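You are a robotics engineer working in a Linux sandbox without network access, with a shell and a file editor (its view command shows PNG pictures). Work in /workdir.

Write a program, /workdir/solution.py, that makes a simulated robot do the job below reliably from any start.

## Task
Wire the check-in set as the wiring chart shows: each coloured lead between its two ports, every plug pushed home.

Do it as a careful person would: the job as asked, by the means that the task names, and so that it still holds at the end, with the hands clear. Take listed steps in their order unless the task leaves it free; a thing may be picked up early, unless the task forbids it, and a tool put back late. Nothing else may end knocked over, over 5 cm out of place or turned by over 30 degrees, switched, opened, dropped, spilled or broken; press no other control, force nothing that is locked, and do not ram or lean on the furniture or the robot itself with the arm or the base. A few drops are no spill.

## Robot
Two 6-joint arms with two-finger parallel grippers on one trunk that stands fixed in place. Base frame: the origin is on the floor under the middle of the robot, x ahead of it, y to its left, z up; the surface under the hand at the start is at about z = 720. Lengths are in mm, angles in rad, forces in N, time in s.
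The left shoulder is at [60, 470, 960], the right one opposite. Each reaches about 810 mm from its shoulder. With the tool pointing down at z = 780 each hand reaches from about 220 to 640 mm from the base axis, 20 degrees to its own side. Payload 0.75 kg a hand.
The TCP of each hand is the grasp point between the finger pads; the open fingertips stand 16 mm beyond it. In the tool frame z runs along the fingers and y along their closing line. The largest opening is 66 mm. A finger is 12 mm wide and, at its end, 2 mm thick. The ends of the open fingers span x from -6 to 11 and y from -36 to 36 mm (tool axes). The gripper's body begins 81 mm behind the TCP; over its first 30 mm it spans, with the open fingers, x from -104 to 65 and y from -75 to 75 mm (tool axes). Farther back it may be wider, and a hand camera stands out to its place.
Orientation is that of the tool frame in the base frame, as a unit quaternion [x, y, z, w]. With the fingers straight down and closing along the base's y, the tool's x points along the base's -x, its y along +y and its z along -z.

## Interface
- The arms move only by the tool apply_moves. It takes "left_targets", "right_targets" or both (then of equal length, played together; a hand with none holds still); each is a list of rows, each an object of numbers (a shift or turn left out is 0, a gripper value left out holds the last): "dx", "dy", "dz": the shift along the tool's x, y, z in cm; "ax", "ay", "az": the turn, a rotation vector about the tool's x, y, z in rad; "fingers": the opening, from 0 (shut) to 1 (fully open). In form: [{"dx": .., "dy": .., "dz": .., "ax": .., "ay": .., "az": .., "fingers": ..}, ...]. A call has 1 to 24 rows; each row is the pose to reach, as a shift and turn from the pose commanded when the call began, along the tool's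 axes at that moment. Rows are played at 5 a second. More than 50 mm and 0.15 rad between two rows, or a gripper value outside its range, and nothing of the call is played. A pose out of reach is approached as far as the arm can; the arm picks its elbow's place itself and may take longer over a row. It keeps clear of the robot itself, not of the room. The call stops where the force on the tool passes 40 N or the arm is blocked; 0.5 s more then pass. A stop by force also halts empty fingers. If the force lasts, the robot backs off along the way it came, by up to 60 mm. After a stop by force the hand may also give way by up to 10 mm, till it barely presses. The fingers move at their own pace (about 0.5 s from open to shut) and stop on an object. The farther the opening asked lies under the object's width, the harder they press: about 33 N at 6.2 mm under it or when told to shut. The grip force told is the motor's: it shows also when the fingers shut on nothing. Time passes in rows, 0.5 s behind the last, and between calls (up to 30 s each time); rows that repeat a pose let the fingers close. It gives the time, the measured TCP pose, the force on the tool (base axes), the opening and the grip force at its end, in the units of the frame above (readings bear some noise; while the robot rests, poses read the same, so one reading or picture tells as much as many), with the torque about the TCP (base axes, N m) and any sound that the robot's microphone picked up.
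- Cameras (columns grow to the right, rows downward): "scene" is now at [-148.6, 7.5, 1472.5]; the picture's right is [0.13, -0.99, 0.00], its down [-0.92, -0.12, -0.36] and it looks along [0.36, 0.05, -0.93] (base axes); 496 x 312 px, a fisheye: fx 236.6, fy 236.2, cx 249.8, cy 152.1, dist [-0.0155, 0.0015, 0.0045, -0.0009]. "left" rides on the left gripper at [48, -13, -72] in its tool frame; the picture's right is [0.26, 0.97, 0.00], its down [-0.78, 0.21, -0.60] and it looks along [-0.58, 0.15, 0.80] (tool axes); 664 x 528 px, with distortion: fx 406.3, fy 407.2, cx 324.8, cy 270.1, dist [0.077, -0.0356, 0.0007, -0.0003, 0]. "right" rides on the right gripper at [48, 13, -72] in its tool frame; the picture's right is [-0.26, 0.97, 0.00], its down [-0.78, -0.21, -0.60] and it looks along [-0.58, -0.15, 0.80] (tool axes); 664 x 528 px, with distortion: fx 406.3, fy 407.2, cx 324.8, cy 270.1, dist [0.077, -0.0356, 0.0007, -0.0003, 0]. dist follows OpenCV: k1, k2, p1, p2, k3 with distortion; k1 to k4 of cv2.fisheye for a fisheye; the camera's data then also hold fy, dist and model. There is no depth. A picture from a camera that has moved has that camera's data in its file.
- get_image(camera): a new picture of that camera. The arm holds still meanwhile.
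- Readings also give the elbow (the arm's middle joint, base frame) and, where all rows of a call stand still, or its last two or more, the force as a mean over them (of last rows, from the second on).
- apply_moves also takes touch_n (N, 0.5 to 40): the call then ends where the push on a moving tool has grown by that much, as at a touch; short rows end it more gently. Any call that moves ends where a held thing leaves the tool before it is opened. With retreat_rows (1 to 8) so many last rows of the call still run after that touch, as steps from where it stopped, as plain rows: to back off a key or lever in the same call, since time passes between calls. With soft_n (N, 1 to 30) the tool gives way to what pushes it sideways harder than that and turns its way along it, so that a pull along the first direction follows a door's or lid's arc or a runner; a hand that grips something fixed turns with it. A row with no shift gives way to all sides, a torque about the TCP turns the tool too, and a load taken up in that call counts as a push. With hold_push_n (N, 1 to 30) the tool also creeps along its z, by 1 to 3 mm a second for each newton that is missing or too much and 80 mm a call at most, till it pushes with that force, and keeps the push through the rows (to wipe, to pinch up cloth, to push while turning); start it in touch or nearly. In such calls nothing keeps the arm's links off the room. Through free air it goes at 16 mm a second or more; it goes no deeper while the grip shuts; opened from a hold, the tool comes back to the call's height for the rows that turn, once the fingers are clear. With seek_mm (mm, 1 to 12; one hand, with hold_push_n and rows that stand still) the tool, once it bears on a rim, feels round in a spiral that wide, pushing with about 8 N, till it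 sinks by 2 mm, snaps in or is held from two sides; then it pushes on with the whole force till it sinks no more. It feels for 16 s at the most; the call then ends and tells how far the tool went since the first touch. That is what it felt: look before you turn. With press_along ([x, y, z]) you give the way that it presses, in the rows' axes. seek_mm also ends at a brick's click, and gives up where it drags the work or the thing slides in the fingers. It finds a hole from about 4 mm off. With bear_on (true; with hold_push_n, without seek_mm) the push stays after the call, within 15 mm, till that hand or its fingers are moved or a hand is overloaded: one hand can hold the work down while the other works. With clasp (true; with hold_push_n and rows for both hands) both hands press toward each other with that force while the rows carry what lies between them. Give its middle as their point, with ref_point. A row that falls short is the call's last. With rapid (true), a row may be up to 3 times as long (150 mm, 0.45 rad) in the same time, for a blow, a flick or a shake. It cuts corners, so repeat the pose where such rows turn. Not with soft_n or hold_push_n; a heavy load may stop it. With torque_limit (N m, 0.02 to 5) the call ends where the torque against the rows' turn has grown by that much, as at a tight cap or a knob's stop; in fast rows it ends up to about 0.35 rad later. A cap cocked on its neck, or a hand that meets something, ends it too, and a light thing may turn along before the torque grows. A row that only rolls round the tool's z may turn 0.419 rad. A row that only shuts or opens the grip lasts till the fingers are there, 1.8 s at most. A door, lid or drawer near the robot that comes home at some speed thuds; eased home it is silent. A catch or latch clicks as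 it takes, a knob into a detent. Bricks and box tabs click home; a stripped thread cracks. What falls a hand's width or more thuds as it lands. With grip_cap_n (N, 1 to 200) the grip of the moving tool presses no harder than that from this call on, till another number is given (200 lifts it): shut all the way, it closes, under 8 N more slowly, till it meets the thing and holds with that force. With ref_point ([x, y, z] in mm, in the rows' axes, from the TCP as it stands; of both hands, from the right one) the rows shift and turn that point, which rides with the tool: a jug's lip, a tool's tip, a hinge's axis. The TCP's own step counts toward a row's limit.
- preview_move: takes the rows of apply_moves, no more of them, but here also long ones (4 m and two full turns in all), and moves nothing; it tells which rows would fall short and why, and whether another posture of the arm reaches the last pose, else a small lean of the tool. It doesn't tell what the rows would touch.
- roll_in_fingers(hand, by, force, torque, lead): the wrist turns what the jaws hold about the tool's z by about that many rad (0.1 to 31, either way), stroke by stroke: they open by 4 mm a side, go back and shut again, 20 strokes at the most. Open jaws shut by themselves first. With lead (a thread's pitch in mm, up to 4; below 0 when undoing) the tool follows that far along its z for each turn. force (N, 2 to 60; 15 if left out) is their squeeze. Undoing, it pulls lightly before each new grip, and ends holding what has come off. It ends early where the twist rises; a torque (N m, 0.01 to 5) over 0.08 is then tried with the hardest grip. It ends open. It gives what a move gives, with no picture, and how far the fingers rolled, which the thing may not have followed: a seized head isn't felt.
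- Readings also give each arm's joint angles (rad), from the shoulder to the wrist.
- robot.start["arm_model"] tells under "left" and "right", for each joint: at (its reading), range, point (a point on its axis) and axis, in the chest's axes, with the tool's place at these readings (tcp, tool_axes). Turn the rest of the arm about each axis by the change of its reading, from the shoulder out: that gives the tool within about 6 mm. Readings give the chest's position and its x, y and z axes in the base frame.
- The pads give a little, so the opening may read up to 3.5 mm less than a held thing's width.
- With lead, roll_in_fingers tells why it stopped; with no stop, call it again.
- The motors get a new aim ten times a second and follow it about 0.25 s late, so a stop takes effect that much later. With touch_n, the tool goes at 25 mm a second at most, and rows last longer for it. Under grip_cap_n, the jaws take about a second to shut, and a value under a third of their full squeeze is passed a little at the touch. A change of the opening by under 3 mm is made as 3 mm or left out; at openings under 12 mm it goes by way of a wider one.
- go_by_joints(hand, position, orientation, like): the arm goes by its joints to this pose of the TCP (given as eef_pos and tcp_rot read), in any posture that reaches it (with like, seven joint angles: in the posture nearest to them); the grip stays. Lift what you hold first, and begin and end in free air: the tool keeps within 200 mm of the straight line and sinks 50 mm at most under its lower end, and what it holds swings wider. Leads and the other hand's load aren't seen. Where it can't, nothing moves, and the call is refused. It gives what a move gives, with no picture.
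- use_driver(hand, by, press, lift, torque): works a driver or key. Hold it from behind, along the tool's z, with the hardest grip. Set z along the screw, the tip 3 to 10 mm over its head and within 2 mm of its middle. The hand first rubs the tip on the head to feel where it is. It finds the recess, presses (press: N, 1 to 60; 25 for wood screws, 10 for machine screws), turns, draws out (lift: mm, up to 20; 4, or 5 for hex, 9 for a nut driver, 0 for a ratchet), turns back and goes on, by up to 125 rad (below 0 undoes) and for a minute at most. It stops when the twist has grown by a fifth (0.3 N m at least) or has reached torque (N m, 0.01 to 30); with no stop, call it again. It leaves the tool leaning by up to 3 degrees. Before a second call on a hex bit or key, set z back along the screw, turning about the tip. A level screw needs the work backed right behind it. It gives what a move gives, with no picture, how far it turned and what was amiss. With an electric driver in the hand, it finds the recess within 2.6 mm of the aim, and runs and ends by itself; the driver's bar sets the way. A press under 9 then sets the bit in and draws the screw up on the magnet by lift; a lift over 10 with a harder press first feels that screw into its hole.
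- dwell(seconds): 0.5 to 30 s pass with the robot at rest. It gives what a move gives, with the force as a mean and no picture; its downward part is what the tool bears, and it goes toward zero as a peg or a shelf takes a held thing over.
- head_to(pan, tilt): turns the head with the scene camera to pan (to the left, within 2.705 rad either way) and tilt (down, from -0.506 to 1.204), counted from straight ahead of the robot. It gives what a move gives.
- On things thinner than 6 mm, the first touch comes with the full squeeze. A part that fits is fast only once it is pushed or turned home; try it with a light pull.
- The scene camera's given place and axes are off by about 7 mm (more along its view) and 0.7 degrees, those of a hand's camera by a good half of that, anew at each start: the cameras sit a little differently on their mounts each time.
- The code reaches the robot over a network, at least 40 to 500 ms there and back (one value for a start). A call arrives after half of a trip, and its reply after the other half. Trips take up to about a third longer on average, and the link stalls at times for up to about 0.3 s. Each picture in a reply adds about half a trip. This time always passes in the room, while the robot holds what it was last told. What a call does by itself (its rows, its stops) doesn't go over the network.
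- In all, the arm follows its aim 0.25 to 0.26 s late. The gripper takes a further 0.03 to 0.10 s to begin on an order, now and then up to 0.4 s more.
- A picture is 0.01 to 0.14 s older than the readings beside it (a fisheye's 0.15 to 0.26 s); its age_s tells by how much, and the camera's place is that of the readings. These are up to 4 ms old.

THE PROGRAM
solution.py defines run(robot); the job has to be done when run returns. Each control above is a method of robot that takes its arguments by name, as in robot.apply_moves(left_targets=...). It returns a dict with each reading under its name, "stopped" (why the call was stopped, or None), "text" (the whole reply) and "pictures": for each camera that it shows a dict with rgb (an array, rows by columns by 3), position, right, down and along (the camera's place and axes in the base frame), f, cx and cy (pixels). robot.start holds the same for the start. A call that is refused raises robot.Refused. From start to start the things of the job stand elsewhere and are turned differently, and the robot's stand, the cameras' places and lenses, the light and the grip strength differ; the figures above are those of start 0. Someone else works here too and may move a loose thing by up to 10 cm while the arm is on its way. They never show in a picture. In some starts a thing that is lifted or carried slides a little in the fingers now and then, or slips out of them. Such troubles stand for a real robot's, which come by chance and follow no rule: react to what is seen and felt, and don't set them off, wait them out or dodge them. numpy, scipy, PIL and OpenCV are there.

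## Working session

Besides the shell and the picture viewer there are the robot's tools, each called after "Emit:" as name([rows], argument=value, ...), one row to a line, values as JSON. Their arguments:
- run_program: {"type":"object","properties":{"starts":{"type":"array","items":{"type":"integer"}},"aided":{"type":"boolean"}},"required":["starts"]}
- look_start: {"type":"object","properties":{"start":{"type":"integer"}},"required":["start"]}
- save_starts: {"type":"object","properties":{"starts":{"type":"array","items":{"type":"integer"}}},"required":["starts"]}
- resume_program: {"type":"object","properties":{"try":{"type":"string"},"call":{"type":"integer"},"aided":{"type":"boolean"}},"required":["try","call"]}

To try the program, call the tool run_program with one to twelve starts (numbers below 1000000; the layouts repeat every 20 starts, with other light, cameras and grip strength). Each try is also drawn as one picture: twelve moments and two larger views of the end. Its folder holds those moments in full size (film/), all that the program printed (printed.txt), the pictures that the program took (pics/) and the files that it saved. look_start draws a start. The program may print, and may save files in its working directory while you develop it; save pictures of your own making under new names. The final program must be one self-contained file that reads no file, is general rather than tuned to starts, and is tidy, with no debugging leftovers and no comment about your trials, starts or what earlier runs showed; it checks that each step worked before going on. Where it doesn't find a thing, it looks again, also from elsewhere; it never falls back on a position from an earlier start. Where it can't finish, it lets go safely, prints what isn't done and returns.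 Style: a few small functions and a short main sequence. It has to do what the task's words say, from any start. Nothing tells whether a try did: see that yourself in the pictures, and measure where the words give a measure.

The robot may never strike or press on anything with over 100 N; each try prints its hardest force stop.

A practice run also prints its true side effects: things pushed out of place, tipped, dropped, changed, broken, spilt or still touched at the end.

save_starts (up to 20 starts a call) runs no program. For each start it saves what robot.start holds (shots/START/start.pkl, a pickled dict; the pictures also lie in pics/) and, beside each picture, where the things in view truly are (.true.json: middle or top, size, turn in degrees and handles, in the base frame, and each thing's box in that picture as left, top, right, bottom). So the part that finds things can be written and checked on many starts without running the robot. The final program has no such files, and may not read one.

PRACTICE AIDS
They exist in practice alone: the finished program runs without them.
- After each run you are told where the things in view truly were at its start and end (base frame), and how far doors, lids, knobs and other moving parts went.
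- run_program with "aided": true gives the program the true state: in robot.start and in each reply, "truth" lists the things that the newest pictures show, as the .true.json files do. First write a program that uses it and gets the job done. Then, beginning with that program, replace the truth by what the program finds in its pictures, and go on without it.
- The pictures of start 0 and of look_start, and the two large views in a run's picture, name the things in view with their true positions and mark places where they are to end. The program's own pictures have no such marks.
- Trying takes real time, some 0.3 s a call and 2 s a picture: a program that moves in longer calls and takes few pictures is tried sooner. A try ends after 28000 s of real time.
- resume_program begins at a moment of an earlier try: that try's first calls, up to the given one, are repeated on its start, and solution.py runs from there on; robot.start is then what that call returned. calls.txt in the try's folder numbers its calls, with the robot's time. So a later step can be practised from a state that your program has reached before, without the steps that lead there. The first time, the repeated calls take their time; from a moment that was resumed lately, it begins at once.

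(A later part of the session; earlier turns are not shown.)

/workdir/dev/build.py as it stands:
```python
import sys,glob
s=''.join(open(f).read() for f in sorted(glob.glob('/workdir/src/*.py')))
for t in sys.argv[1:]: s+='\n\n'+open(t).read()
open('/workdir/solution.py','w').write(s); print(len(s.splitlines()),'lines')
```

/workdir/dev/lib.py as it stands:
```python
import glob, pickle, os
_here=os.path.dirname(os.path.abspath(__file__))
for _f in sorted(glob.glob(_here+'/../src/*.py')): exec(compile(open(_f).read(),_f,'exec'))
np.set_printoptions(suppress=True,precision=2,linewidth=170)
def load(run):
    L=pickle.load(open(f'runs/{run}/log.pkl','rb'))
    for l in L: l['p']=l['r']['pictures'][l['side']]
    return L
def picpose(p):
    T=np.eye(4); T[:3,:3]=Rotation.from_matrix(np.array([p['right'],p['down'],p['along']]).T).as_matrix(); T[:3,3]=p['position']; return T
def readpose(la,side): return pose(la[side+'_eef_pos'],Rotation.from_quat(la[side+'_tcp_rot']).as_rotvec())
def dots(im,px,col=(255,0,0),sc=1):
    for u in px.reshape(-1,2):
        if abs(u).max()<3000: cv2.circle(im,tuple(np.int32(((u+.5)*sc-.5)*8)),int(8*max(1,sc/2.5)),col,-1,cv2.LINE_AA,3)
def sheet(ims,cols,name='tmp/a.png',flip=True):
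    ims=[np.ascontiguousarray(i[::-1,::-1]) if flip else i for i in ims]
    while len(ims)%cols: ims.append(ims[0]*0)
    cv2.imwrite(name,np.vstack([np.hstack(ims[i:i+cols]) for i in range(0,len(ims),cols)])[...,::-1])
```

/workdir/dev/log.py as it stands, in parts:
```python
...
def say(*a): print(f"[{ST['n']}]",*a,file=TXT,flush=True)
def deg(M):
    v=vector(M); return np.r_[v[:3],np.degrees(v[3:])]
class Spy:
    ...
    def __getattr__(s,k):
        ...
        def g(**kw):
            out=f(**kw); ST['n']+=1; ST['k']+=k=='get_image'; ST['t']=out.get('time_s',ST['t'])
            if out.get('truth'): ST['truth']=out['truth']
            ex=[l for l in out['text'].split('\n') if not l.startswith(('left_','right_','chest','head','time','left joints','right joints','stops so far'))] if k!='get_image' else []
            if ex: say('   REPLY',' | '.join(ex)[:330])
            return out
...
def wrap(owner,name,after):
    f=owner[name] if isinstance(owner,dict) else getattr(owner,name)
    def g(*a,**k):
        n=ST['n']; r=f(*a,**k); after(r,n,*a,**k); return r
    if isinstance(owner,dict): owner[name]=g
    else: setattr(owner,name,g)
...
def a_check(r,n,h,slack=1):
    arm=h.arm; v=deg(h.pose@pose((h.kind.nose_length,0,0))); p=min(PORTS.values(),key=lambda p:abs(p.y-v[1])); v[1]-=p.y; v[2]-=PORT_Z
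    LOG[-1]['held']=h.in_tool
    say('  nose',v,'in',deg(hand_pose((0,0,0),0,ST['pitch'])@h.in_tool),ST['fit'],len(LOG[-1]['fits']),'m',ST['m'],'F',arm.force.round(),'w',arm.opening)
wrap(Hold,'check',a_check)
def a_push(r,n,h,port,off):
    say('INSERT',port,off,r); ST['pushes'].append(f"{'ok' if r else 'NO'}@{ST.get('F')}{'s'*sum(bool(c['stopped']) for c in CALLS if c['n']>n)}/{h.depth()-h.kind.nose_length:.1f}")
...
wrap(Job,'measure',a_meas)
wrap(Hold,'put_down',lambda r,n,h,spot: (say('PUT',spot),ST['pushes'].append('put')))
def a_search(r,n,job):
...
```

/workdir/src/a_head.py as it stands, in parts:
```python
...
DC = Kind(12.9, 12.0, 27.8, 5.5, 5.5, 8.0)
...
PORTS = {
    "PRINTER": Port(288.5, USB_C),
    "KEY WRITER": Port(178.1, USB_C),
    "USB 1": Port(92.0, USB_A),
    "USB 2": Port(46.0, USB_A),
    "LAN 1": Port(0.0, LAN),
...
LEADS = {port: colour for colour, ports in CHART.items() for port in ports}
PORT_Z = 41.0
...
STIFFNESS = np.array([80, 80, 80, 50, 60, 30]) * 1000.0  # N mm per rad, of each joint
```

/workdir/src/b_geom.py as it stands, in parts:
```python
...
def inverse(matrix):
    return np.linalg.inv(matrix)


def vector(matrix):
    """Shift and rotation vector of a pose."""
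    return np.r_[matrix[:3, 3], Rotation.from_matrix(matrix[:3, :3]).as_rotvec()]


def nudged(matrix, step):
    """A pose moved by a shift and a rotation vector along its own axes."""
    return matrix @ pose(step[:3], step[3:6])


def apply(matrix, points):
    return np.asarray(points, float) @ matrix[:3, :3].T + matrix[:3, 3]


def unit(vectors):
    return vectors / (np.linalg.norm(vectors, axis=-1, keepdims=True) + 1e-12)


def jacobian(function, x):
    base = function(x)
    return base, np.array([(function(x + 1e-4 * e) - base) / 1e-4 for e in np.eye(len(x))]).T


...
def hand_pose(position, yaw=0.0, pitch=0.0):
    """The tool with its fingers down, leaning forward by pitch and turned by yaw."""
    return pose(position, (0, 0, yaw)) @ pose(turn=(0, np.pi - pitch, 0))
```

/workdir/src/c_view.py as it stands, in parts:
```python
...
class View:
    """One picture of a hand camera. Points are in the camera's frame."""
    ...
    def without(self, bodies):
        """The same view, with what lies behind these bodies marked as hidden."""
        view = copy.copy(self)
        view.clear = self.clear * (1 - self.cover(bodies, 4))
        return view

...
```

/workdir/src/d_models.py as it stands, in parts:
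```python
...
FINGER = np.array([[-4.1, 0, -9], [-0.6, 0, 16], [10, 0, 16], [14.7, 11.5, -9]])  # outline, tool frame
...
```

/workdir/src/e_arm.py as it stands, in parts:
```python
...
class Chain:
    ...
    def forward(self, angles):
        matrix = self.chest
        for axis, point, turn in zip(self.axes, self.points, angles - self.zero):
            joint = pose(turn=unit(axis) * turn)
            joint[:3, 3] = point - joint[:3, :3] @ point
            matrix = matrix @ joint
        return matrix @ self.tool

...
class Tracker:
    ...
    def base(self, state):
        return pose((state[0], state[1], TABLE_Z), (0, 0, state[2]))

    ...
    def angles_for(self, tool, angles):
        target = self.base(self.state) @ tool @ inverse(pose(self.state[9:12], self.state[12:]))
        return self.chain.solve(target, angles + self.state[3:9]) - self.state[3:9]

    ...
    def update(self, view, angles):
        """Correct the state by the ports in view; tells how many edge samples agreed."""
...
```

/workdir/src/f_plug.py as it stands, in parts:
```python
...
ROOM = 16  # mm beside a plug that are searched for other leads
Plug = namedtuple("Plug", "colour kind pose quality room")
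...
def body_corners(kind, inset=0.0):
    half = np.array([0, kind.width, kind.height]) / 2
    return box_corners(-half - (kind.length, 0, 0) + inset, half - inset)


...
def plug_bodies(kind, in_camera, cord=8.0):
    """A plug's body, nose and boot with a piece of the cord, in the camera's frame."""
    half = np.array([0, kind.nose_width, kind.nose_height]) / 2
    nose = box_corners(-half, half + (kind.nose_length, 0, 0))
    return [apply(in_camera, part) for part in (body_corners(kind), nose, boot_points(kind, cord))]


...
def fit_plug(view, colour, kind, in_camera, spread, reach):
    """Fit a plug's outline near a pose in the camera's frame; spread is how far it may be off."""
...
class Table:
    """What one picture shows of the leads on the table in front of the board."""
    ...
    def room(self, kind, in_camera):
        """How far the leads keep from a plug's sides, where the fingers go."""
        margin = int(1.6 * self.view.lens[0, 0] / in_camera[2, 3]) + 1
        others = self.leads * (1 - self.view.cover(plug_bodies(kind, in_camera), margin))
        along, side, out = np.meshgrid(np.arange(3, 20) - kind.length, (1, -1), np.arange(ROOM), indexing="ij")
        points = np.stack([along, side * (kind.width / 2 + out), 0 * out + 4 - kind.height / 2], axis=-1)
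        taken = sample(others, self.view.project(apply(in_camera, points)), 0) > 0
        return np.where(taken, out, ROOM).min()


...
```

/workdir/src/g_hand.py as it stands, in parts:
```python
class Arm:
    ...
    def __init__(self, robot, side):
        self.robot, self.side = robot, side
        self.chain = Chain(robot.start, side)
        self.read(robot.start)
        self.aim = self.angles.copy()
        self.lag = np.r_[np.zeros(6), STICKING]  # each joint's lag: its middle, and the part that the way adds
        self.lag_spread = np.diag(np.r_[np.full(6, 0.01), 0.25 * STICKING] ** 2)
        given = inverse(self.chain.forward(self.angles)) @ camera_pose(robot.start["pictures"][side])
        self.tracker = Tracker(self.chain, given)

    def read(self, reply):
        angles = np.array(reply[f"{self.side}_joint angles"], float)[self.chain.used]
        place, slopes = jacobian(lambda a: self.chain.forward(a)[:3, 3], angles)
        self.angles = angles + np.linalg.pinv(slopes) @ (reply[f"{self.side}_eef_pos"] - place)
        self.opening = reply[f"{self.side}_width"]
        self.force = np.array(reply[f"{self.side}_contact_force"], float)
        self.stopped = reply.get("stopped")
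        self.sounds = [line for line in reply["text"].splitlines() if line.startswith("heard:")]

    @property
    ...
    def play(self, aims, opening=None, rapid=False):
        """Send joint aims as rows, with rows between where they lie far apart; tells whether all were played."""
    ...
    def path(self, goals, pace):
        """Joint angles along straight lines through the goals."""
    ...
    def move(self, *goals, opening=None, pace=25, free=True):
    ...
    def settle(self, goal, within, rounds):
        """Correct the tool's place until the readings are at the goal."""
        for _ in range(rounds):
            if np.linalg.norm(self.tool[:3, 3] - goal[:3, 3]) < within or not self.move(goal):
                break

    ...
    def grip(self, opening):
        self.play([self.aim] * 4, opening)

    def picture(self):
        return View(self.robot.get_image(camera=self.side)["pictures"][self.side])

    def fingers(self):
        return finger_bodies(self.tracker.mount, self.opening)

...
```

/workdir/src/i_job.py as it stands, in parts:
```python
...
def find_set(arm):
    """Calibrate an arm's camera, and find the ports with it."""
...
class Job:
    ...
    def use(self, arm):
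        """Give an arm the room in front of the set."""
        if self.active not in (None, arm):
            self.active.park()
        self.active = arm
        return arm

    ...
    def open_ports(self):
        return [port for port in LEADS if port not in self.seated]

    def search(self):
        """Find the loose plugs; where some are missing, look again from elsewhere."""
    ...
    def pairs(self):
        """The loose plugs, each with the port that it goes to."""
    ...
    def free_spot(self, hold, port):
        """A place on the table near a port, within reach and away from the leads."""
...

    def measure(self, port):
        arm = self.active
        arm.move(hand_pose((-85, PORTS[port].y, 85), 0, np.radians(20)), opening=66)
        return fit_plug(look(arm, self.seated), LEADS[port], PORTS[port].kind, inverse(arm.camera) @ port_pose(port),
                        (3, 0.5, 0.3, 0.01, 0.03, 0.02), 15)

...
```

View /workdir/tmp/a.png

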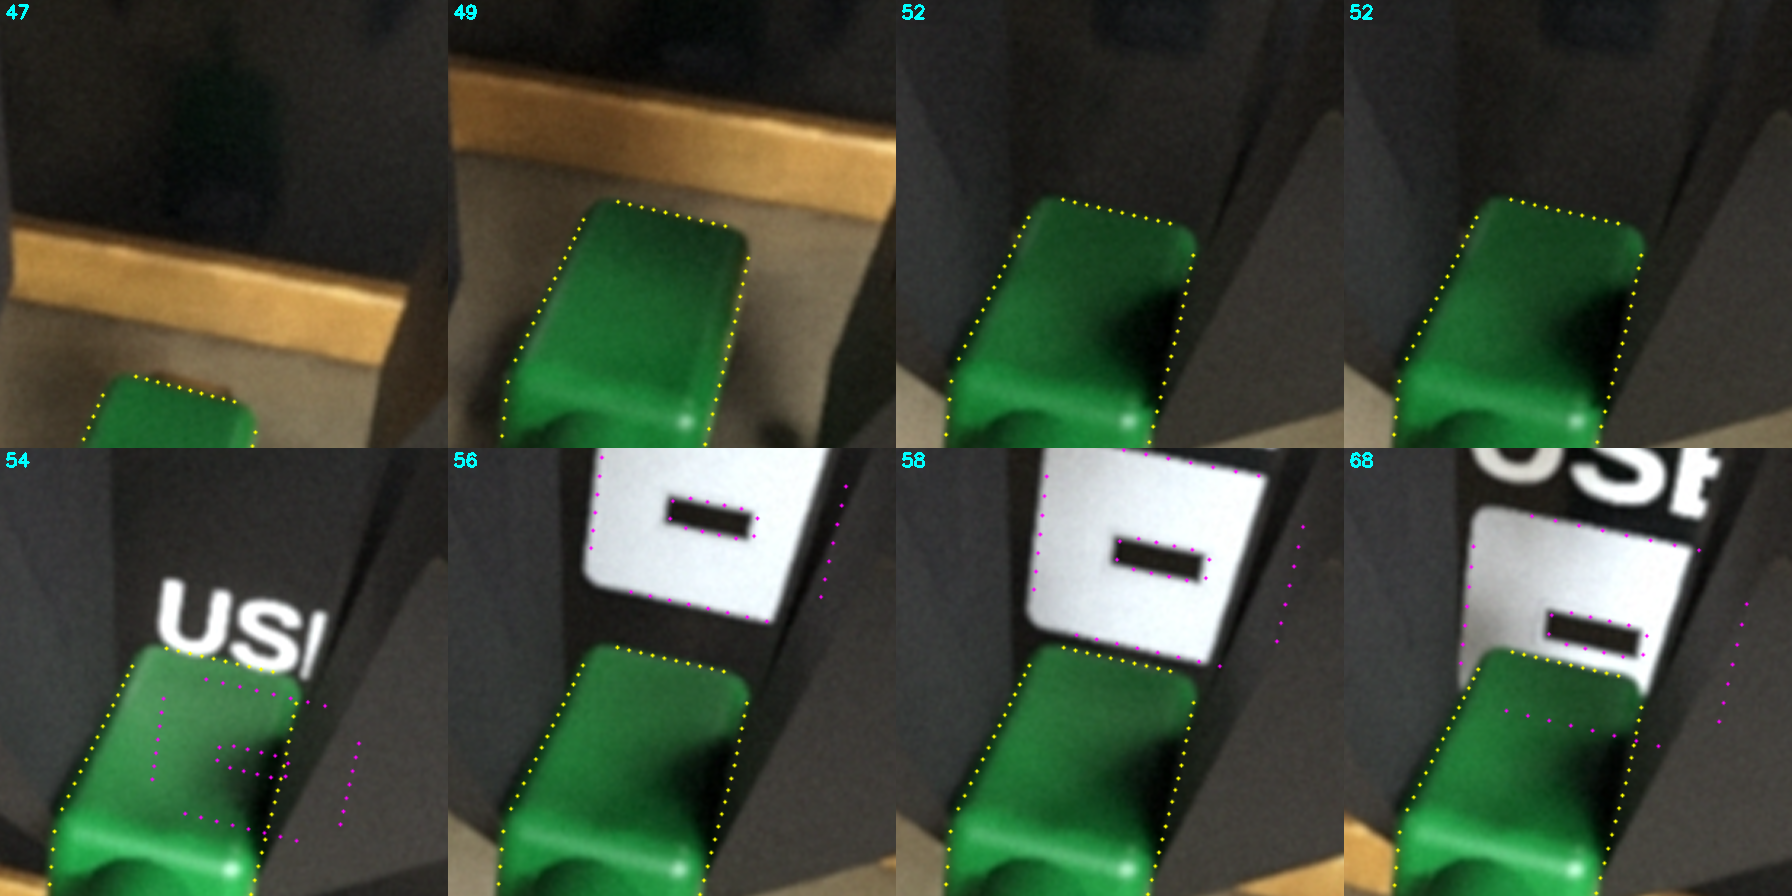

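```bash
cd /workdir && cp -r src tmp/src_011 && python3 - <<'E'
def sub(f,a,b):
    s=open(f).read(); assert s.count(a)==1,(f,a,s.count(a)); open(f,'w').write(s.replace(a,b))
sub('src/g_hand.py','''        self.read(robot.start)
''','''        self.snapped = False
        self.read(robot.start)
''')
sub('src/g_hand.py','''        self.sounds = [line for line in reply["text"].splitlines() if line.startswith("heard:")]
''','''        self.listen(reply)

    def listen(self, reply):
        self.snapped |= any(line.startswith("heard:") and "snap" in line for line in reply["text"].splitlines())
''')
sub('src/g_hand.py','''        return View(self.robot.get_image(camera=self.side)["pictures"][self.side])
''','''        reply = self.robot.get_image(camera=self.side)
        self.listen(reply)
        return View(reply["pictures"][self.side])
''')
sub('src/f_plug.py','np.arange(3, 20) - kind.length','np.arange(5, 23) - kind.length')
E
cat > src/h_hold.py <<'E'


# ---------------------------------------------------------------- handling a plug

IN_HAND = np.array([1.5, 0.5, 1.0, 0.01, 0.04, 0.015])  # how far a held plug may be off its last pose
IN_PORT = (3, 0.5, 0.4, 0.02, 0.06, 0.08)  # how far a plug in a port may be off a guess
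ENTERING = ((3, 0), (6, 0.5), (9, 1.5), (12, 2.5), (15, 3))  # pushes in N, forward and down
SEATING = ((12, 3), (12, 5), (15, 4), (18, 6), (18, 3), (22, 6), (27, 8), (33, 8), (40, 11))


def port_pose(port, depth=0.0):
    """A plug's pose on a port's axis; at depth 0 it is home."""
    return pose((depth, PORTS[port].y, PORT_Z))


def seated_bodies(arm, seated):
    return [body for port in seated for body in plug_bodies(PORTS[port].kind, inverse(arm.camera) @ port_pose(port))]


def look(arm, seated, held=()):
    """Take a picture, and correct the arm's place by the ports that it shows."""
    near, far = arm.fingers()
    view = arm.picture().without([near])
    arm.tracker.update(view.without([far, *held, *seated_bodies(arm, seated)]), arm.angles)
    return view


def look_at_table(arm, seated):
    return Table(look(arm, seated).without(arm.fingers() + seated_bodies(arm, seated)), arm.camera)


def look_at_port(arm, port, seated):
    """The plug that sticks in a port, or None."""
    colour, kind = LEADS[port], PORTS[port].kind
    arm.move(hand_pose((-85, PORTS[port].y, 85), 0, np.radians(20)), opening=66, pace=35)
    view, plugs = look(arm, seated | {port}).without(arm.fingers()), []
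    for depth, droop in ((0, 0), (-4, 0), (-4, -0.15)):
        guess = port_pose(port, depth) @ pose(turn=(0, droop, 0))
        fit = fit_plug(view, colour, kind, inverse(arm.camera) @ guess, IN_PORT, 12)
        plugs.append(Plug(colour, kind, nudged(guess, fit.step), fit.matched.mean(), ROOM))
    plug = max(plugs, key=lambda plug: plug.quality)
    return plug if plug.quality > 0.5 else None


def grasp_pose(plug, pitch, height=0.0):
    """The tool's pose with the fingertips beside a plug, so high above its underside."""
    tool = hand_pose((0, 0, 0), np.arctan2(plug.pose[1, 0], plug.pose[0, 0]), pitch)
    spot = apply(plug.pose, (11 - plug.kind.length, 0, -plug.kind.height / 2))
    tool[:3, 3] = spot + (0, 0, height) - tool[:3, :3] @ FINGER[2]
    return tool


def clear_of_boxes(tool):
    """Whether the gripper's body stays above the boxes; the printer is the tall one."""
    face = apply(tool, [(x, y, -81) for x in np.linspace(-104, 65, 9) for y in (-75, 0, 75)])
    return all((face[:, 0] < -8) | (face[:, 2] > np.where(face[:, 1] > 225, 120, 90)))


class Slide:
    """Keeps a plug's tip on a line into the boxes while it goes forward. The joints keep the lag that
    they have and never turn back; the arm is so soft that a push is an aim far beyond the port."""

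    def __init__(self, hold, axis):
        self.arm, self.tip, self.mouth = hold.arm, hold.tip, axis[:3, 3]
        self.turn = hold.tool_for(axis)[:3, :3]
        self.lag, self.drift = self.arm.aim - self.arm.angles, np.zeros(3)

    @property
    def place(self):
        """Where the tip is, from the line's mouth."""
        return apply(self.arm.tool, self.tip) - self.mouth

    def aim(self, depth):
        goal = pose(self.mouth + self.drift + (depth, 0, 0) - self.turn @ self.tip)
        goal[:3, :3] = self.turn
        return self.arm.tracker.angles_for(goal, self.arm.angles) + self.lag

    def advance(self, depth):
        self.drift[1:] -= 0.35 * self.place[1:]
        self.arm.play([self.aim(depth)] * 2)

    def press(self, forward, down):
        """Push and ease off again. The fingers hold above the plug's axis, so a straight push needs
        a downward part; more of it if the plug has begun to rear up."""
        slopes = jacobian(lambda angles: apply(self.arm.tracker.tool(angles), self.tip), self.arm.angles)[1]
        force = (forward, 0, -down) - forward * self.place * (0, 0.05, 0.1)
        rest, strain = self.aim(self.place[0] + 1), slopes.T @ force / STIFFNESS
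        shares = (0.7, 1, 1, 1, 1) if forward < 20 else (1, 1, 1)
        self.arm.play([rest + share * strain for share in (*shares, 3 / forward)], rapid=True)


class Hold:
    """A plug in an arm's fingers."""

    def __init__(self, arm, plug, seated):
        self.arm, self.colour, self.kind, self.seated = arm, plug.colour, plug.kind, seated
        upright = hand_pose((0, 0, 0))
        centred = vector(upright @ inverse(arm.tool) @ plug.pose) * [1, 0, 1, 0, 1, 0]  # as the fingers set it
        self.in_tool = inverse(upright) @ nudged(np.eye(4), centred)
        self.tip = apply(self.in_tool, (self.kind.nose_length, 0, 0))
        self.slide = None

    @property
    def pose(self):
        return self.arm.tool @ self.in_tool

    def lean(self):
        """How far the hand leans when the plug is level."""
        return np.arctan2(self.in_tool[2, 0], -self.in_tool[0, 0])

    def tool_for(self, plug):
        """The tool's pose that puts the plug there, as far as the hand may lean."""
        excess = self.lean() - np.clip(self.lean(), 0, 0.7)
        return plug @ pose((0, 0, 20 * abs(excess)), (0, excess, 0)) @ inverse(self.in_tool)

    def gripped(self):
        return abs(self.arm.opening + 1.1 - self.kind.width) < 1.0

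    def firm(self):
        """Whether the plug lies well enough in the fingers to be pushed."""
        along, _, up = apply(inverse(self.in_tool), FINGER[2])
        return self.gripped() and 4 - self.kind.length < along < -11 and up < -2.5 and 0.25 < self.lean() < 0.7

    def check(self, slack=1.0):
        """Look where the plug and the ports are; tells whether the plug is seen in the fingers."""
        in_camera = inverse(self.arm.tracker.mount) @ self.in_tool
        view = look(self.arm, self.seated, plug_bodies(self.kind, in_camera, 30))
        for spread, reach in ((slack, 12), (4, 36)):
            fit = fit_plug(view, self.colour, self.kind, in_camera, IN_HAND * [spread, 1, spread, 1, spread, 1], reach)
            if fit.matched.sum() > max(8, 0.65 * fit.seen.sum()):
                self.in_tool = nudged(self.in_tool, fit.step)
                return self.gripped()
        return False

    def lift_to(self, goal):
        """Lift the plug over the other leads, to a place above the goal."""
        above = pose((min(0, -50 - goal[0, 3]), 0, 80 - goal[2, 3])) @ goal
        rise = pose((min(0, -50 - self.pose[0, 3]), 0, 80 - self.pose[2, 3])) @ self.arm.tool
        return self.arm.move(rise, self.tool_for(above), pace=18) and self.check(2)

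    def line_up(self, axis):
        """Bring the tip to 20 mm before a mouth, going forward at the end."""
        return all(self.arm.move(self.tool_for(axis @ pose((-back - self.kind.nose_length, 0, 0))), pace=12)
                   and self.check() and self.firm() for back in (32, 20))

    def feel_tip(self, port):
        """One camera can't tell well how far off the plug is, so touch the plate above the hole with it."""
        axis = pose((0, 0, 5.5)) @ port_pose(port)
        if not self.line_up(axis):
            return False
        self.tip = apply(self.in_tool, (self.kind.nose_length, 0, 0))
        slide = Slide(self, axis)
        for depth in np.arange(-17, 4.1, 3):
            slide.advance(depth)
        slide.press(5, 0)
        if not (self.check() and self.firm()):
            return False
        ray = apply(self.in_tool, (-self.kind.length / 2, 0, 0)) - self.arm.tracker.mount[:3, 3]
        tip = apply(self.in_tool, (self.kind.nose_length, 0, 0))
        error = apply(self.arm.tool, tip)[0]
        self.tip, self.felt = tip - ray * error / (self.arm.tool[0, :3] @ ray), self.in_tool
        return self.back_off() and abs(error) < 6

    def back_off(self):
        self.arm.play([self.arm.angles + self.arm.lag[:6]] * 2)
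        return self.arm.move(pose((-12, 0, 0)) @ self.arm.tool, pace=4, free=False)

    def unmoved(self):
        """Whether the plug still lies in the fingers as when its tip was felt."""
        before, now = (apply(inverse(self.arm.tracker.mount) @ matrix, body_corners(self.kind))
                       for matrix in (self.felt, self.in_tool))
        return np.linalg.norm(unit(before) - unit(now), axis=1).max() < 0.01

    def enter(self, port):
        """Creep along the port's axis; tells whether the nose has gone into the hole."""
        if not (self.line_up(port_pose(port)) and self.unmoved()):
            return False
        self.slide = Slide(self, port_pose(port))
        for count, depth in enumerate(np.arange(-18, 3.1, 1.4)):
            self.slide.advance(depth)
            if count in (4, 10) and not (self.check() and self.unmoved()):
                return False
        for push in ENTERING:
            self.slide.press(*push)
            if self.slide.place[0] > 2 or self.arm.snapped:
                return True
        self.back_off()
        return False

    def insert(self, port):
        """Carry the plug to a port and set its nose in."""
        self.arm.snapped = False
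        if not self.lift_to(port_pose(port)):
            return False
        for _ in range(4):
            if not (self.check() and self.firm()):
                return False
            if self.feel_tip(port) and self.enter(port):
                return True
        return False

    def push_home(self):
        """Push harder and harder, until the plug snaps home or gives way in the fingers."""
        for push in SEATING:
            depth, _, rise = self.slide.place
            if self.arm.snapped or not self.gripped() or depth > self.kind.nose_length + 2.5 or abs(rise) > 3:
                break
            self.slide.press(*push)
        self.arm.play([self.arm.angles + self.arm.lag[:6]] * 2)

    def put_down(self, spot):
        goal = pose((*spot, self.kind.height / 2))
        if self.gripped():
            self.lift_to(goal)
            self.arm.move(self.tool_for(pose((0, 0, 15)) @ goal), pace=12)
            self.check()
            self.arm.move(self.tool_for(goal), pace=5, free=False)


def let_go(arm, opening):
    """Open the fingers and draw them up and back."""
    arm.grip(opening)
    arm.move(pose((-8, 0, 25)) @ arm.tool, pose((-25, 0, 65)) @ arm.tool, pace=12)


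def grasp(arm, plug, seated):
    """Shut the fingers on a plug. Gives the hold, or None."""
    hold = Hold(arm, plug, seated)
    arm.grip(0)
    if hold.gripped():
        return hold
    let_go(arm, plug.kind.width + 14)
    return None


def pick_up(arm, plug, pitch, seated):
    """Come down on a lying plug, looking again at each stage. Gives the hold, or None."""
    hover = grasp_pose(plug._replace(pose=plug.pose @ pose((-24, 0, 0))), pitch, 44)
    if not arm.move(pose((0, 0, 60)) @ hover, hover, opening=56):
        return None
    near = [other for other in look_at_table(arm, seated).plugs(set(LEADS) - seated)
            if other[:2] == plug[:2] and np.linalg.norm(other.pose[:3, 3] - plug.pose[:3, 3]) < 15]
    if not near:
        return None
    plug = near[0]
    opening = plug.kind.width + 2 * np.clip(plug.room - 3.5, 3.5, 8)
    for height, spread in ((19, 3), (6 if plug.room < 4 else -2, 2)):
        goal = grasp_pose(plug, pitch, height)
        arm.move(goal, opening=opening, pace=8, free=height > 0)
        arm.settle(goal, 1.2 if height > 0 else 3.5, 2)
        fit = fit_plug(look(arm, seated), plug.colour, plug.kind, inverse(arm.camera) @ plug.pose,
                       (spread, spread, 0.7, 0.01, 0.01, 0.03 * spread), 7 * spread)
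        if fit.matched.sum() < 0.5 * fit.seen.sum():
            let_go(arm, opening)
            return None
        plug = plug._replace(pose=nudged(plug.pose, fit.step))
    hold = grasp(arm, plug, seated)
    if hold:
        arm.move(pose((-5, 0, 25)) @ goal, pace=8)
        hold.check()
    return hold


def take_in_port(arm, plug, port, pitch, seated):
    """Take hold of a plug that hangs part way in its port, ready to push it. Gives the hold, or None."""
    goal = grasp_pose(plug, pitch, -3)
    behind = pose((-10, 0, 0)) @ goal
    arm.move(pose((0, 0, 25)) @ behind, opening=plug.kind.width + 14)
    look(arm, seated | {port})
    arm.move(behind, goal, pace=5)
    hold = grasp(arm, plug, seated)
    if hold:
        hold.check()
        hold.tip = apply(inverse(arm.tool), (plug.pose[0, 3] + plug.kind.nose_length, PORTS[port].y, PORT_Z))
        hold.slide = Slide(hold, port_pose(port))
    return hold
E
python3 - <<'E'
s=open('/workdir/src/i_job.py').read()
a=s.index('    def measure(self')
s=s[:a]+'''    def seat(self, hold, port, pitch):
        """Push a plug home; if it slips from the fingers before it snaps, take it anew where it hangs."""
        arm = hold.arm
        for _ in range(4):
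            if hold:
                hold.push_home()
                let_go(arm, hold.kind.width + 14)
            plug = look_at_port(arm, port, self.seated)
            if plug is None:
                return
            if arm.snapped and plug.pose[0, 3] > -2:
                break
            arm.snapped = False
            hold = take_in_port(arm, plug, port, pitch, self.seated)
        self.seated.add(port)

    def advance(self):
        """Seat one more plug, or make way for one."""
        self.search()
        steps = [step for pair in self.pairs() for step in self.steps(*pair)]
        if not steps:
            self.tries[None] += 1
            return
        _, plug, port, arm, pitch, direct = min(steps, key=lambda step: step.cost)
        self.tries[port] += 1
        hold = pick_up(self.use(arm), plug, pitch, self.seated)
        if hold and direct and hold.insert(port):
            self.seat(hold, port, pitch)
        elif hold:
            hold.put_down(self.free_spot(hold, port))
            let_go(arm, plug.kind.width + 14)


def run(robot):
    job = Job(robot)
    if all(find_set(job.use(arm)) for arm in job.arms):
        while job.open_ports() and sum(job.tries.values()) < 24:
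            job.advance()
    job.use(None)
    print(f"Not plugged in: {', '.join(job.open_ports())}" if job.open_ports() else "All leads are plugged in.")
'''
open('/workdir/src/i_job.py','w').write(s)
s=open('/workdir/dev/log.py').read()
a=s.index('def a_push('); b=s.index("wrap(Hold,'put_down'")
s=s[:a]+'''def truth_x(h):
    T=[t for t in ST['truth'] or [] if t['name']==h.colour+' plug']
    if not T: return ''
    b=h.arm.tracker.base(h.arm.tracker.state); o=np.array([481 if b[0,3]<506 else 531,-50 if b[1,3]>-75 else -100,720])
    c=apply(h.pose,[(h.kind.nose_length-h.kind.length-10)/2,0,0]); t=min(T,key=lambda t:np.linalg.norm(t['centre']-o-c))
    return f"truth {t['centre']-o} est {c} tilt {t['tilt']}"
def a_feel(r,n,h,port):
    d=h.arm.tool[:3,:3]@(h.tip-apply(h.in_tool,(h.kind.nose_length,0,0))); say('FELT',port,r,d); ST['pushes'].append(f"f{d[0]:.1f}" if r else 'nofeel')
wrap(Hold,'feel_tip',a_feel)
def a_enter(r,n,h,port):
    say('ENTER',port,r); ST['pushes'].append(f"in@{ST.get('F')}" if r else f"NOIN@{ST.get('F')}")
wrap(Hold,'enter',a_enter)
def a_push(r,n,h):
    e=h.slide.place; say('PUSHED',h.arm.snapped); ST['pushes'].append(f"{'ok' if h.arm.snapped else 'NO'}@{ST.get('F')}{'s'*sum(bool(c['stopped']) for c in CALLS if c['n']>n)}/{e[0]-h.kind.nose_length:.1f},{e[2]:.1f}")
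wrap(Hold,'push_home',a_push)
def a_adv(r,n,s,depth):
    e=s.place; ST['F']=0; CALLS[-1].update(e=e,depth=depth,drift=s.drift.copy())
    if depth>-5: say('   creep',round(depth,1),e,s.drift[1:])
wrap(Slide,'advance',a_adv)
def a_press(r,n,s,force,down):
    e=s.place; ST['F']=force; CALLS[-1].update(e=e,F=force,down=down,drift=s.drift.copy(),mouth=s.mouth); say('   press',force,down,e,np.degrees(Rotation.from_matrix(s.arm.tool[:3,:3]@s.turn.T).as_rotvec()),s.arm.opening)
wrap(Slide,'press',a_press)
def a_meas(r,n,arm,port,seated):
    v=deg(inverse(port_pose(port))@r.pose) if r else None; say('MEASURE',port,v,r and round(r.quality,2)); ST['pushes'].append(f"x{v[0]:.1f}" if r else 'xNONE')
wrap(G,'look_at_port',a_meas)
wrap(G,'take_in_port',lambda r,n,*a:(say('RETAKE',r is not None),ST['pushes'].append('retake' if r else 'noretake')))
'''+s[b:]
s=s.replace("'F',arm.force.round(),'w',arm.opening)","r,h.firm(),'w',arm.opening,truth_x(h))")
s=s.replace("if k!='get_image' else []","if k!='get_image' or out['text']!='taken' else []")
open('/workdir/dev/log.py','w').write(s)
E
python3 - <<'E'
import sys; sys.path.insert(0,'/workdir/dev')
from lib import *
class A: pass
a=A(); p=Plug('red',DC,pose((-50,0,6)),1,16); a.tool=grasp_pose(p,np.radians(25)); h=Hold(a,p,set()); print(np.degrees(h.lean()),apply(inverse(h.in_tool),FINGER[2]))
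for d in (-35,25):
    h.in_tool=Hold(a,p,set()).in_tool@pose(turn=(0,np.radians(d),0)); t=h.tool_for(p.pose); print(np.degrees(h.lean()),np.degrees(np.arcsin(t[0,2])))
E
cd /workdir && python3 dev/build.py dev/log.py
```

```text
25.0 [-16.8   0.   -6. ]
-10.0 1.267524657574203e-15
50.0 40.10704565915762
1258 lines
```

Emit:
run_program(starts=[0,1,2,3], aided=true)

```text
start 0: the program ran to its end; ended at 750 s after 660 calls; force stops 0; side effects: none; picture: runs/014_start0/film.png
truly, at the start (base frame, mm): green lead middle [372.0, 82.0, 723.0]; green plug middle [468.0, 168.0, 725.0], turned -78.0 degrees; green plug middle [494.0, 39.0, 725.0], turned -79.0 degrees; orange lead middle [368.0, 39.0, 724.0]; orange plug middle [481.0, 92.0, 725.0], turned -94.0 degrees; orange plug middle [474.0, -39.0, 725.0], turned -97.0 degrees; blue lead middle [345.0, -146.0, 723.0]; blue plug middle [454.0, -73.0, 727.0], turned -85.0 degrees; blue plug middle [462.0, -205.0, 727.0], turned -88.0 degrees; red lead middle [339.0, -161.0, 724.0]; red plug middle [479.0, -156.0, 726.0], turned -113.0 degrees; red plug middle [398.0, -264.0, 726.0], turned -111.0 degrees; short rail middle [375.0, 397.0, 728.0], turned 0.0 degrees
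truly, at the end (base frame, mm): green lead middle [413.0, 139.0, 740.0]; green plug middle [516.0, 238.0, 761.0], turned -89.0 degrees; green plug middle [516.0, 42.0, 761.0], turned -90.0 degrees; orange lead middle [407.0, 63.0, 740.0]; orange plug middle [516.0, 128.0, 761.0], turned -90.0 degrees; orange plug middle [514.0, -4.0, 761.0], turned -89.0 degrees; blue lead middle [409.0, -169.0, 739.0]; blue plug middle [519.0, -96.0, 761.0], turned -90.0 degrees; red lead middle [414.0, -247.0, 743.0]; red plug middle [516.0, -354.0, 761.0], turned -90.0 degrees; short rail middle [375.0, 397.0, 728.0], turned 0.0 degrees; short rail middle [375.0, 443.0, 728.0], turned 0.0 degrees; long rail middle [430.0, 489.0, 728.0], turned 0.0 degrees; long rail middle [430.0, 535.0, 728.0], turned 0.0 degrees; side wall middle [475.0, 588.0, 754.0], turned 0.0 degrees; side wall middle [475.0, 632.0, 754.0], turned 0.0 degrees
[42] l30 gA [-22, 92, 11] r16 f0.1 in@6 ok@18/1.1,-0.8 x-0.1 USB 1
[146] l30 oC [-35, 141, -5] r16 f-0.3 in@15 ok@15/0.7,0.1 x0.1 KEY WRITER
[223] r30 rDC [-37, -111, -23] r16 f1.5 in@3 ok@12/1.6,-0.8 x0.2 DC IN
[298] l30 gC [-48, 222, 10] r16 f-0.4 in@9 ok@12/0.3,-0.2 x-0.2 PRINTER
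[374] r35 oA [-41, 9, -8] r16 f1.0 in@6 ok@12/-0.4,-0.5 x-1.1 USB 2
[461] r30 bLAN [-57, -154, 2] r16 f0.0 in@3 ok@12/0.3,0.1 x-0.2 DOOR LOCKS
[533] r30 bLAN [-64, -22, 10] r16 f0.9 in@3 ok@15/1.1,-0.6 x0.2 LAN 2
[600] r20 rDC [-119, -219, -22] r16 f0.9 in@6 ok@12/0.9,-0.7 x-0.2 POWER
All leads are plugged in.
calls 660 t 750.0 cpu 43

start 1: the program ran to its end; ended at 1174 s after 980 calls; force stops 11, the hardest at 60 N; side effects: none; picture: runs/014_start1/film.png
truly, at the start (base frame, mm): green lead middle [255.0, 12.0, 721.0]; green plug middle [336.0, 113.0, 725.0], turned -65.0 degrees; green plug middle [378.0, -5.0, 727.0], turned -67.0 degrees; orange lead middle [342.0, 10.0, 724.0]; orange plug middle [455.0, 70.0, 725.0], turned -92.0 degrees; orange plug middle [449.0, -62.0, 725.0], turned -94.0 degrees; blue lead middle [346.0, -88.0, 723.0]; blue plug middle [461.0, -24.0, 727.0], turned -91.0 degrees; blue plug middle [458.0, -156.0, 727.0], turned -91.0 degrees; red lead middle [275.0, -288.0, 722.0]; red plug middle [392.0, -233.0, 726.0], turned -96.0 degrees; red plug middle [379.0, -364.0, 726.0], turned -96.0 degrees; short rail middle [375.0, 347.0, 728.0], turned 0.0 degrees; short rail middle [375.0, 393.0, 728.0], turned 0.0 degrees
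truly, at the end (base frame, mm): green lead middle [413.0, 90.0, 739.0]; green plug middle [516.0, 188.0, 761.0], turned -90.0 degrees; green plug middle [516.0, -8.0, 760.0], turned -91.0 degrees; orange lead middle [416.0, -109.0, 737.0]; orange plug middle [510.0, 29.0, 728.0], turned -132.0 degrees; orange plug middle [483.0, -180.0, 725.0], turned -116.0 degrees; blue lead middle [409.0, -221.0, 739.0]; blue plug middle [519.0, -146.0, 761.0], turned -90.0 degrees; blue plug middle [519.0, -290.0, 761.0], turned -90.0 degrees; red lead middle [415.0, -299.0, 740.0]; red plug middle [516.0, -405.0, 762.0], turned -88.0 degrees; short rail middle [375.0, 393.0, 728.0], turned 0.0 degrees; short rail middle [375.0, 347.0, 728.0], turned 0.0 degrees; long rail middle [430.0, 439.0, 728.0], turned 0.0 degrees; long rail middle [430.0, 485.0, 728.0], turned 0.0 degrees; side wall middle [475.0, 538.0, 754.0], turned 0.0 degrees
[41] l30 oC [-60, 170, -1] r16 f0.0 in@12 ok@15/0.1,-1.4 x-2.0 retake NO@33ss/4.9,1.5 x-0.5 retake NO@27ssss/2.5,-0.8 x-0.8 retake NO@33ssss/5.5,1.7 x-0.9 retake KEY WRITER
[191] r30 oA [-67, 37, 3] r16 f1.6 in@6 ok@12/0.1,-0.0 x-1.1 USB 2
[282] r25 bLAN [-61, -56, -1] r16 f0.7 in@3 ok@12/1.2,-0.6 x-0.5 DOOR LOCKS
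[369] r30 bLAN [-58, 78, 41] r16 put
[417] r30 gA [-53, 20, 20] r16 f0.6 in@9 ok@18/1.2,-1.3 x-1.2 USB 1
[509] r30 rDC [-124, -134, -6] r16 f1.7 in@6 ok@15/1.8,-0.7 x-0.5 DC IN
[598] r20 rDC [-135, -274, -32] r16 f1.5 in@3 ok@12/1.2,-0.3 x-0.2 POWER
[685] l30 gC [-180, 224, 51] r16 put
[720] l30 gC [-128, 299, 46] r16 f0.2 in@6 ok@12/0.8,-0.6 x-0.3 PRINTER
[787] r20 bLAN [-103, -34, 39] r11 nopick
[803] r20 bLAN [-102, -34, 39] r7 nopick
[819] r20 bLAN [-103, -34, 39] r12 nopick
[835] r20 bLAN [-103, -34, 39] r8 nopick
[866] r20 bLAN [-96, -30, 37] r16 nopick
[882] r20 bLAN [-91, -26, 36] r16 nopick
[898] r20 bLAN [-81, -15, 36] r16 nopick
[918] r20 bLAN [-66, 2, 35] r16 f0.8 in@3 ok@15/0.8,-0.5 x0.2 LAN 2
All leads are plugged in.
calls 980 t 1173.7 cpu 75

start 2: the program ran to its end; ended at 904 s after 652 calls; force stops 0; side effects: none; picture: runs/014_start2/film.png
truly, at the start (base frame, mm): green lead middle [267.0, 183.0, 723.0]; green plug middle [394.0, 206.0, 725.0], turned -111.0 degrees; green plug middle [348.0, 82.0, 725.0], turned -110.0 degrees; orange lead middle [320.0, 77.0, 724.0]; orange plug middle [448.0, 85.0, 725.0], turned -117.0 degrees; orange plug middle [388.0, -32.0, 725.0], turned -117.0 degrees; blue lead middle [249.0, 3.0, 724.0]; blue plug middle [378.0, 27.0, 727.0], turned -110.0 degrees; blue plug middle [333.0, -97.0, 727.0], turned -110.0 degrees; red lead middle [319.0, -323.0, 723.0]; red plug middle [445.0, -292.0, 726.0], turned -107.0 degrees; red plug middle [406.0, -418.0, 726.0], turned -107.0 degrees; short rail middle [325.0, 397.0, 728.0], turned 0.0 degrees; short rail middle [325.0, 443.0, 728.0], turned 0.0 degrees
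truly, at the end (base frame, mm): green lead middle [363.0, 141.0, 740.0]; green plug middle [466.0, 238.0, 761.0], turned -90.0 degrees; green plug middle [466.0, 42.0, 761.0], turned -90.0 degrees; orange lead middle [358.0, 61.0, 740.0]; orange plug middle [466.0, 128.0, 761.0], turned -90.0 degrees; orange plug middle [466.0, -4.0, 761.0], turned -90.0 degrees; blue lead middle [359.0, -169.0, 740.0]; blue plug middle [469.0, -96.0, 761.0], turned -90.0 degrees; blue plug middle [469.0, -240.0, 761.0], turned -90.0 degrees; red lead middle [364.0, -248.0, 739.0]; red plug middle [466.0, -142.0, 761.0], turned -89.0 degrees; red plug middle [465.0, -354.0, 761.0], turned -90.0 degrees; short rail middle [325.0, 397.0, 728.0], turned 0.0 degrees; short rail middle [325.0, 443.0, 728.0], turned 0.0 degrees; long rail middle [380.0, 489.0, 728.0], turned 0.0 degrees; long rail middle [380.0, 535.0, 728.0], turned 0.0 degrees
[27] r30 rDC [-21, -246, -17] r16 f1.4 in@3 ok@12/0.7,-0.9 x-0.4 DC IN
[116] l30 oC [-19, 129, -27] r16 f0.2 in@12 ok@12/0.5,-0.0 x0.3 KEY WRITER
[194] l30 oA [-80, 12, -27] r16 f1.5 in@6 ok@12/1.0,-0.5 x-0.4 USB 2
[271] l35 gC [-73, 251, -20] r16 f0.4 in@6 ok@12/0.6,-0.1 x-0.3 PRINTER
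[342] r20 rDC [-61, -374, -45] r16 f-0.7 in@9 ok@12/-1.7,0.3 x-1.8 POWER
[414] l30 gA [-119, 126, -26] r16 f1.3 in@9 ok@18/1.1,-0.5 x-0.3 USB 1
[486] r30 bLAN [-136, -51, -20] r16 f0.3 in@3 ok@12/1.0,-1.1 x-0.2 DOOR LOCKS
[554] r30 bLAN [-93, 81, 41] r16 nopick
[570] r30 bLAN [-94, 80, 42] r16 nopick
[590] r30 bLAN [-94, 81, 46] r16 f0.8 in@3 ok@15/1.4,-0.6 x0.4 LAN 2
All leads are plugged in.
calls 652 t 904.3 cpu 42

start 3: the program ran to its end; ended at 1070 s after 802 calls; force stops 1, the hardest at 40 N; side effects: none; picture: runs/014_start3/film.png
truly, at the start (base frame, mm): green lead middle [378.0, 176.0, 723.0]; green plug middle [494.0, 232.0, 725.0], turned -95.0 degrees; green plug middle [482.0, 100.0, 725.0], turned -95.0 degrees; orange lead middle [343.0, -150.0, 723.0]; orange plug middle [415.0, -51.0, 725.0], turned -70.0 degrees; orange plug middle [476.0, -167.0, 725.0], turned -72.0 degrees; blue lead middle [314.0, -181.0, 724.0]; blue plug middle [448.0, -105.0, 727.0], turned -81.0 degrees; red lead middle [347.0, -343.0, 723.0]; red plug middle [471.0, -304.0, 726.0], turned -103.0 degrees; red plug middle [441.0, -433.0, 726.0], turned -103.0 degrees; short rail middle [375.0, 347.0, 728.0], turned 0.0 degrees; wiring chart middle [767.0, -201.0, 853.0], turned -92.0 degrees; short rail middle [375.0, 393.0, 728.0], turned 0.0 degrees
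truly, at the end (base frame, mm): green lead middle [413.0, 90.0, 739.0]; green plug middle [516.0, -8.0, 761.0], turned -91.0 degrees; orange lead middle [415.0, -4.0, 736.0]; orange plug middle [516.0, 78.0, 761.0], turned -89.0 degrees; orange plug middle [515.0, -55.0, 760.0], turned -88.0 degrees; blue lead middle [411.0, -170.0, 733.0]; blue plug middle [476.0, -15.0, 730.0], turned -20.0 degrees; blue plug middle [519.0, -290.0, 761.0], turned -90.0 degrees; red lead middle [415.0, -298.0, 740.0]; red plug middle [516.0, -404.0, 761.0], turned -91.0 degrees; short rail middle [375.0, 393.0, 728.0], turned 0.0 degrees; short rail middle [375.0, 347.0, 728.0], turned 0.0 degrees; long rail middle [430.0, 439.0, 728.0], turned 0.0 degrees; long rail middle [430.0, 485.0, 728.0], turned 0.0 degrees; side wall middle [475.0, 538.0, 754.0], turned 0.0 degrees; side wall middle [475.0, 582.0, 754.0], turned 0.0 degrees
[40] r25 oA [-41, -63, 17] r16 f1.3 in@6 ok@15/1.3,-0.8 x0.6 USB 2
[118] r30 rDC [-45, -207, -13] r16 f1.3 in@6 ok@12/1.5,-0.8 x-0.1 DC IN
[193] l30 gC [-22, 331, -5] r16 f-1.4 in@9 ok@12/0.6,-0.1 x-0.8 PRINTER
[271] l35 gA [-35, 201, 6] r16 f0.3 in@9 ok@18/0.9,-0.7 x-1.1 USB 1
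[366] r20 rDC [-75, -337, -36] r16 f1.1 in@6 ok@12/1.1,-0.6 x0.2 POWER
[441] r30 bLAN [-118, -177, -11] r16 nopick
[464] l30 oC [-102, 52, 2] r16 f-0.4 in@12 ok@18/0.4,-0.7 x-1.0 KEY WRITER
[540] r30 bLAN [-76, 6, -25] r6 put
[571] r30 bLAN [-99, -56, -33] r16 put
[601] r30 bLAN [-63, -3, -1] r16 nopick
[635] r25 bLAN [-131, -172, -55] r6 f0.5 in@3 ok@12/1.0,-0.4 x-0.1 DOOR LOCKS
[703] r25 bLAN [-39, 53, 58] r16 nopick
[719] r25 bLAN [-45, 86, 62] r13 nopick
-
-
-
-
-
-
-
-
-
-
-
Not plugged in: LAN 2
calls 802 t 1070.3 cpu 57
```

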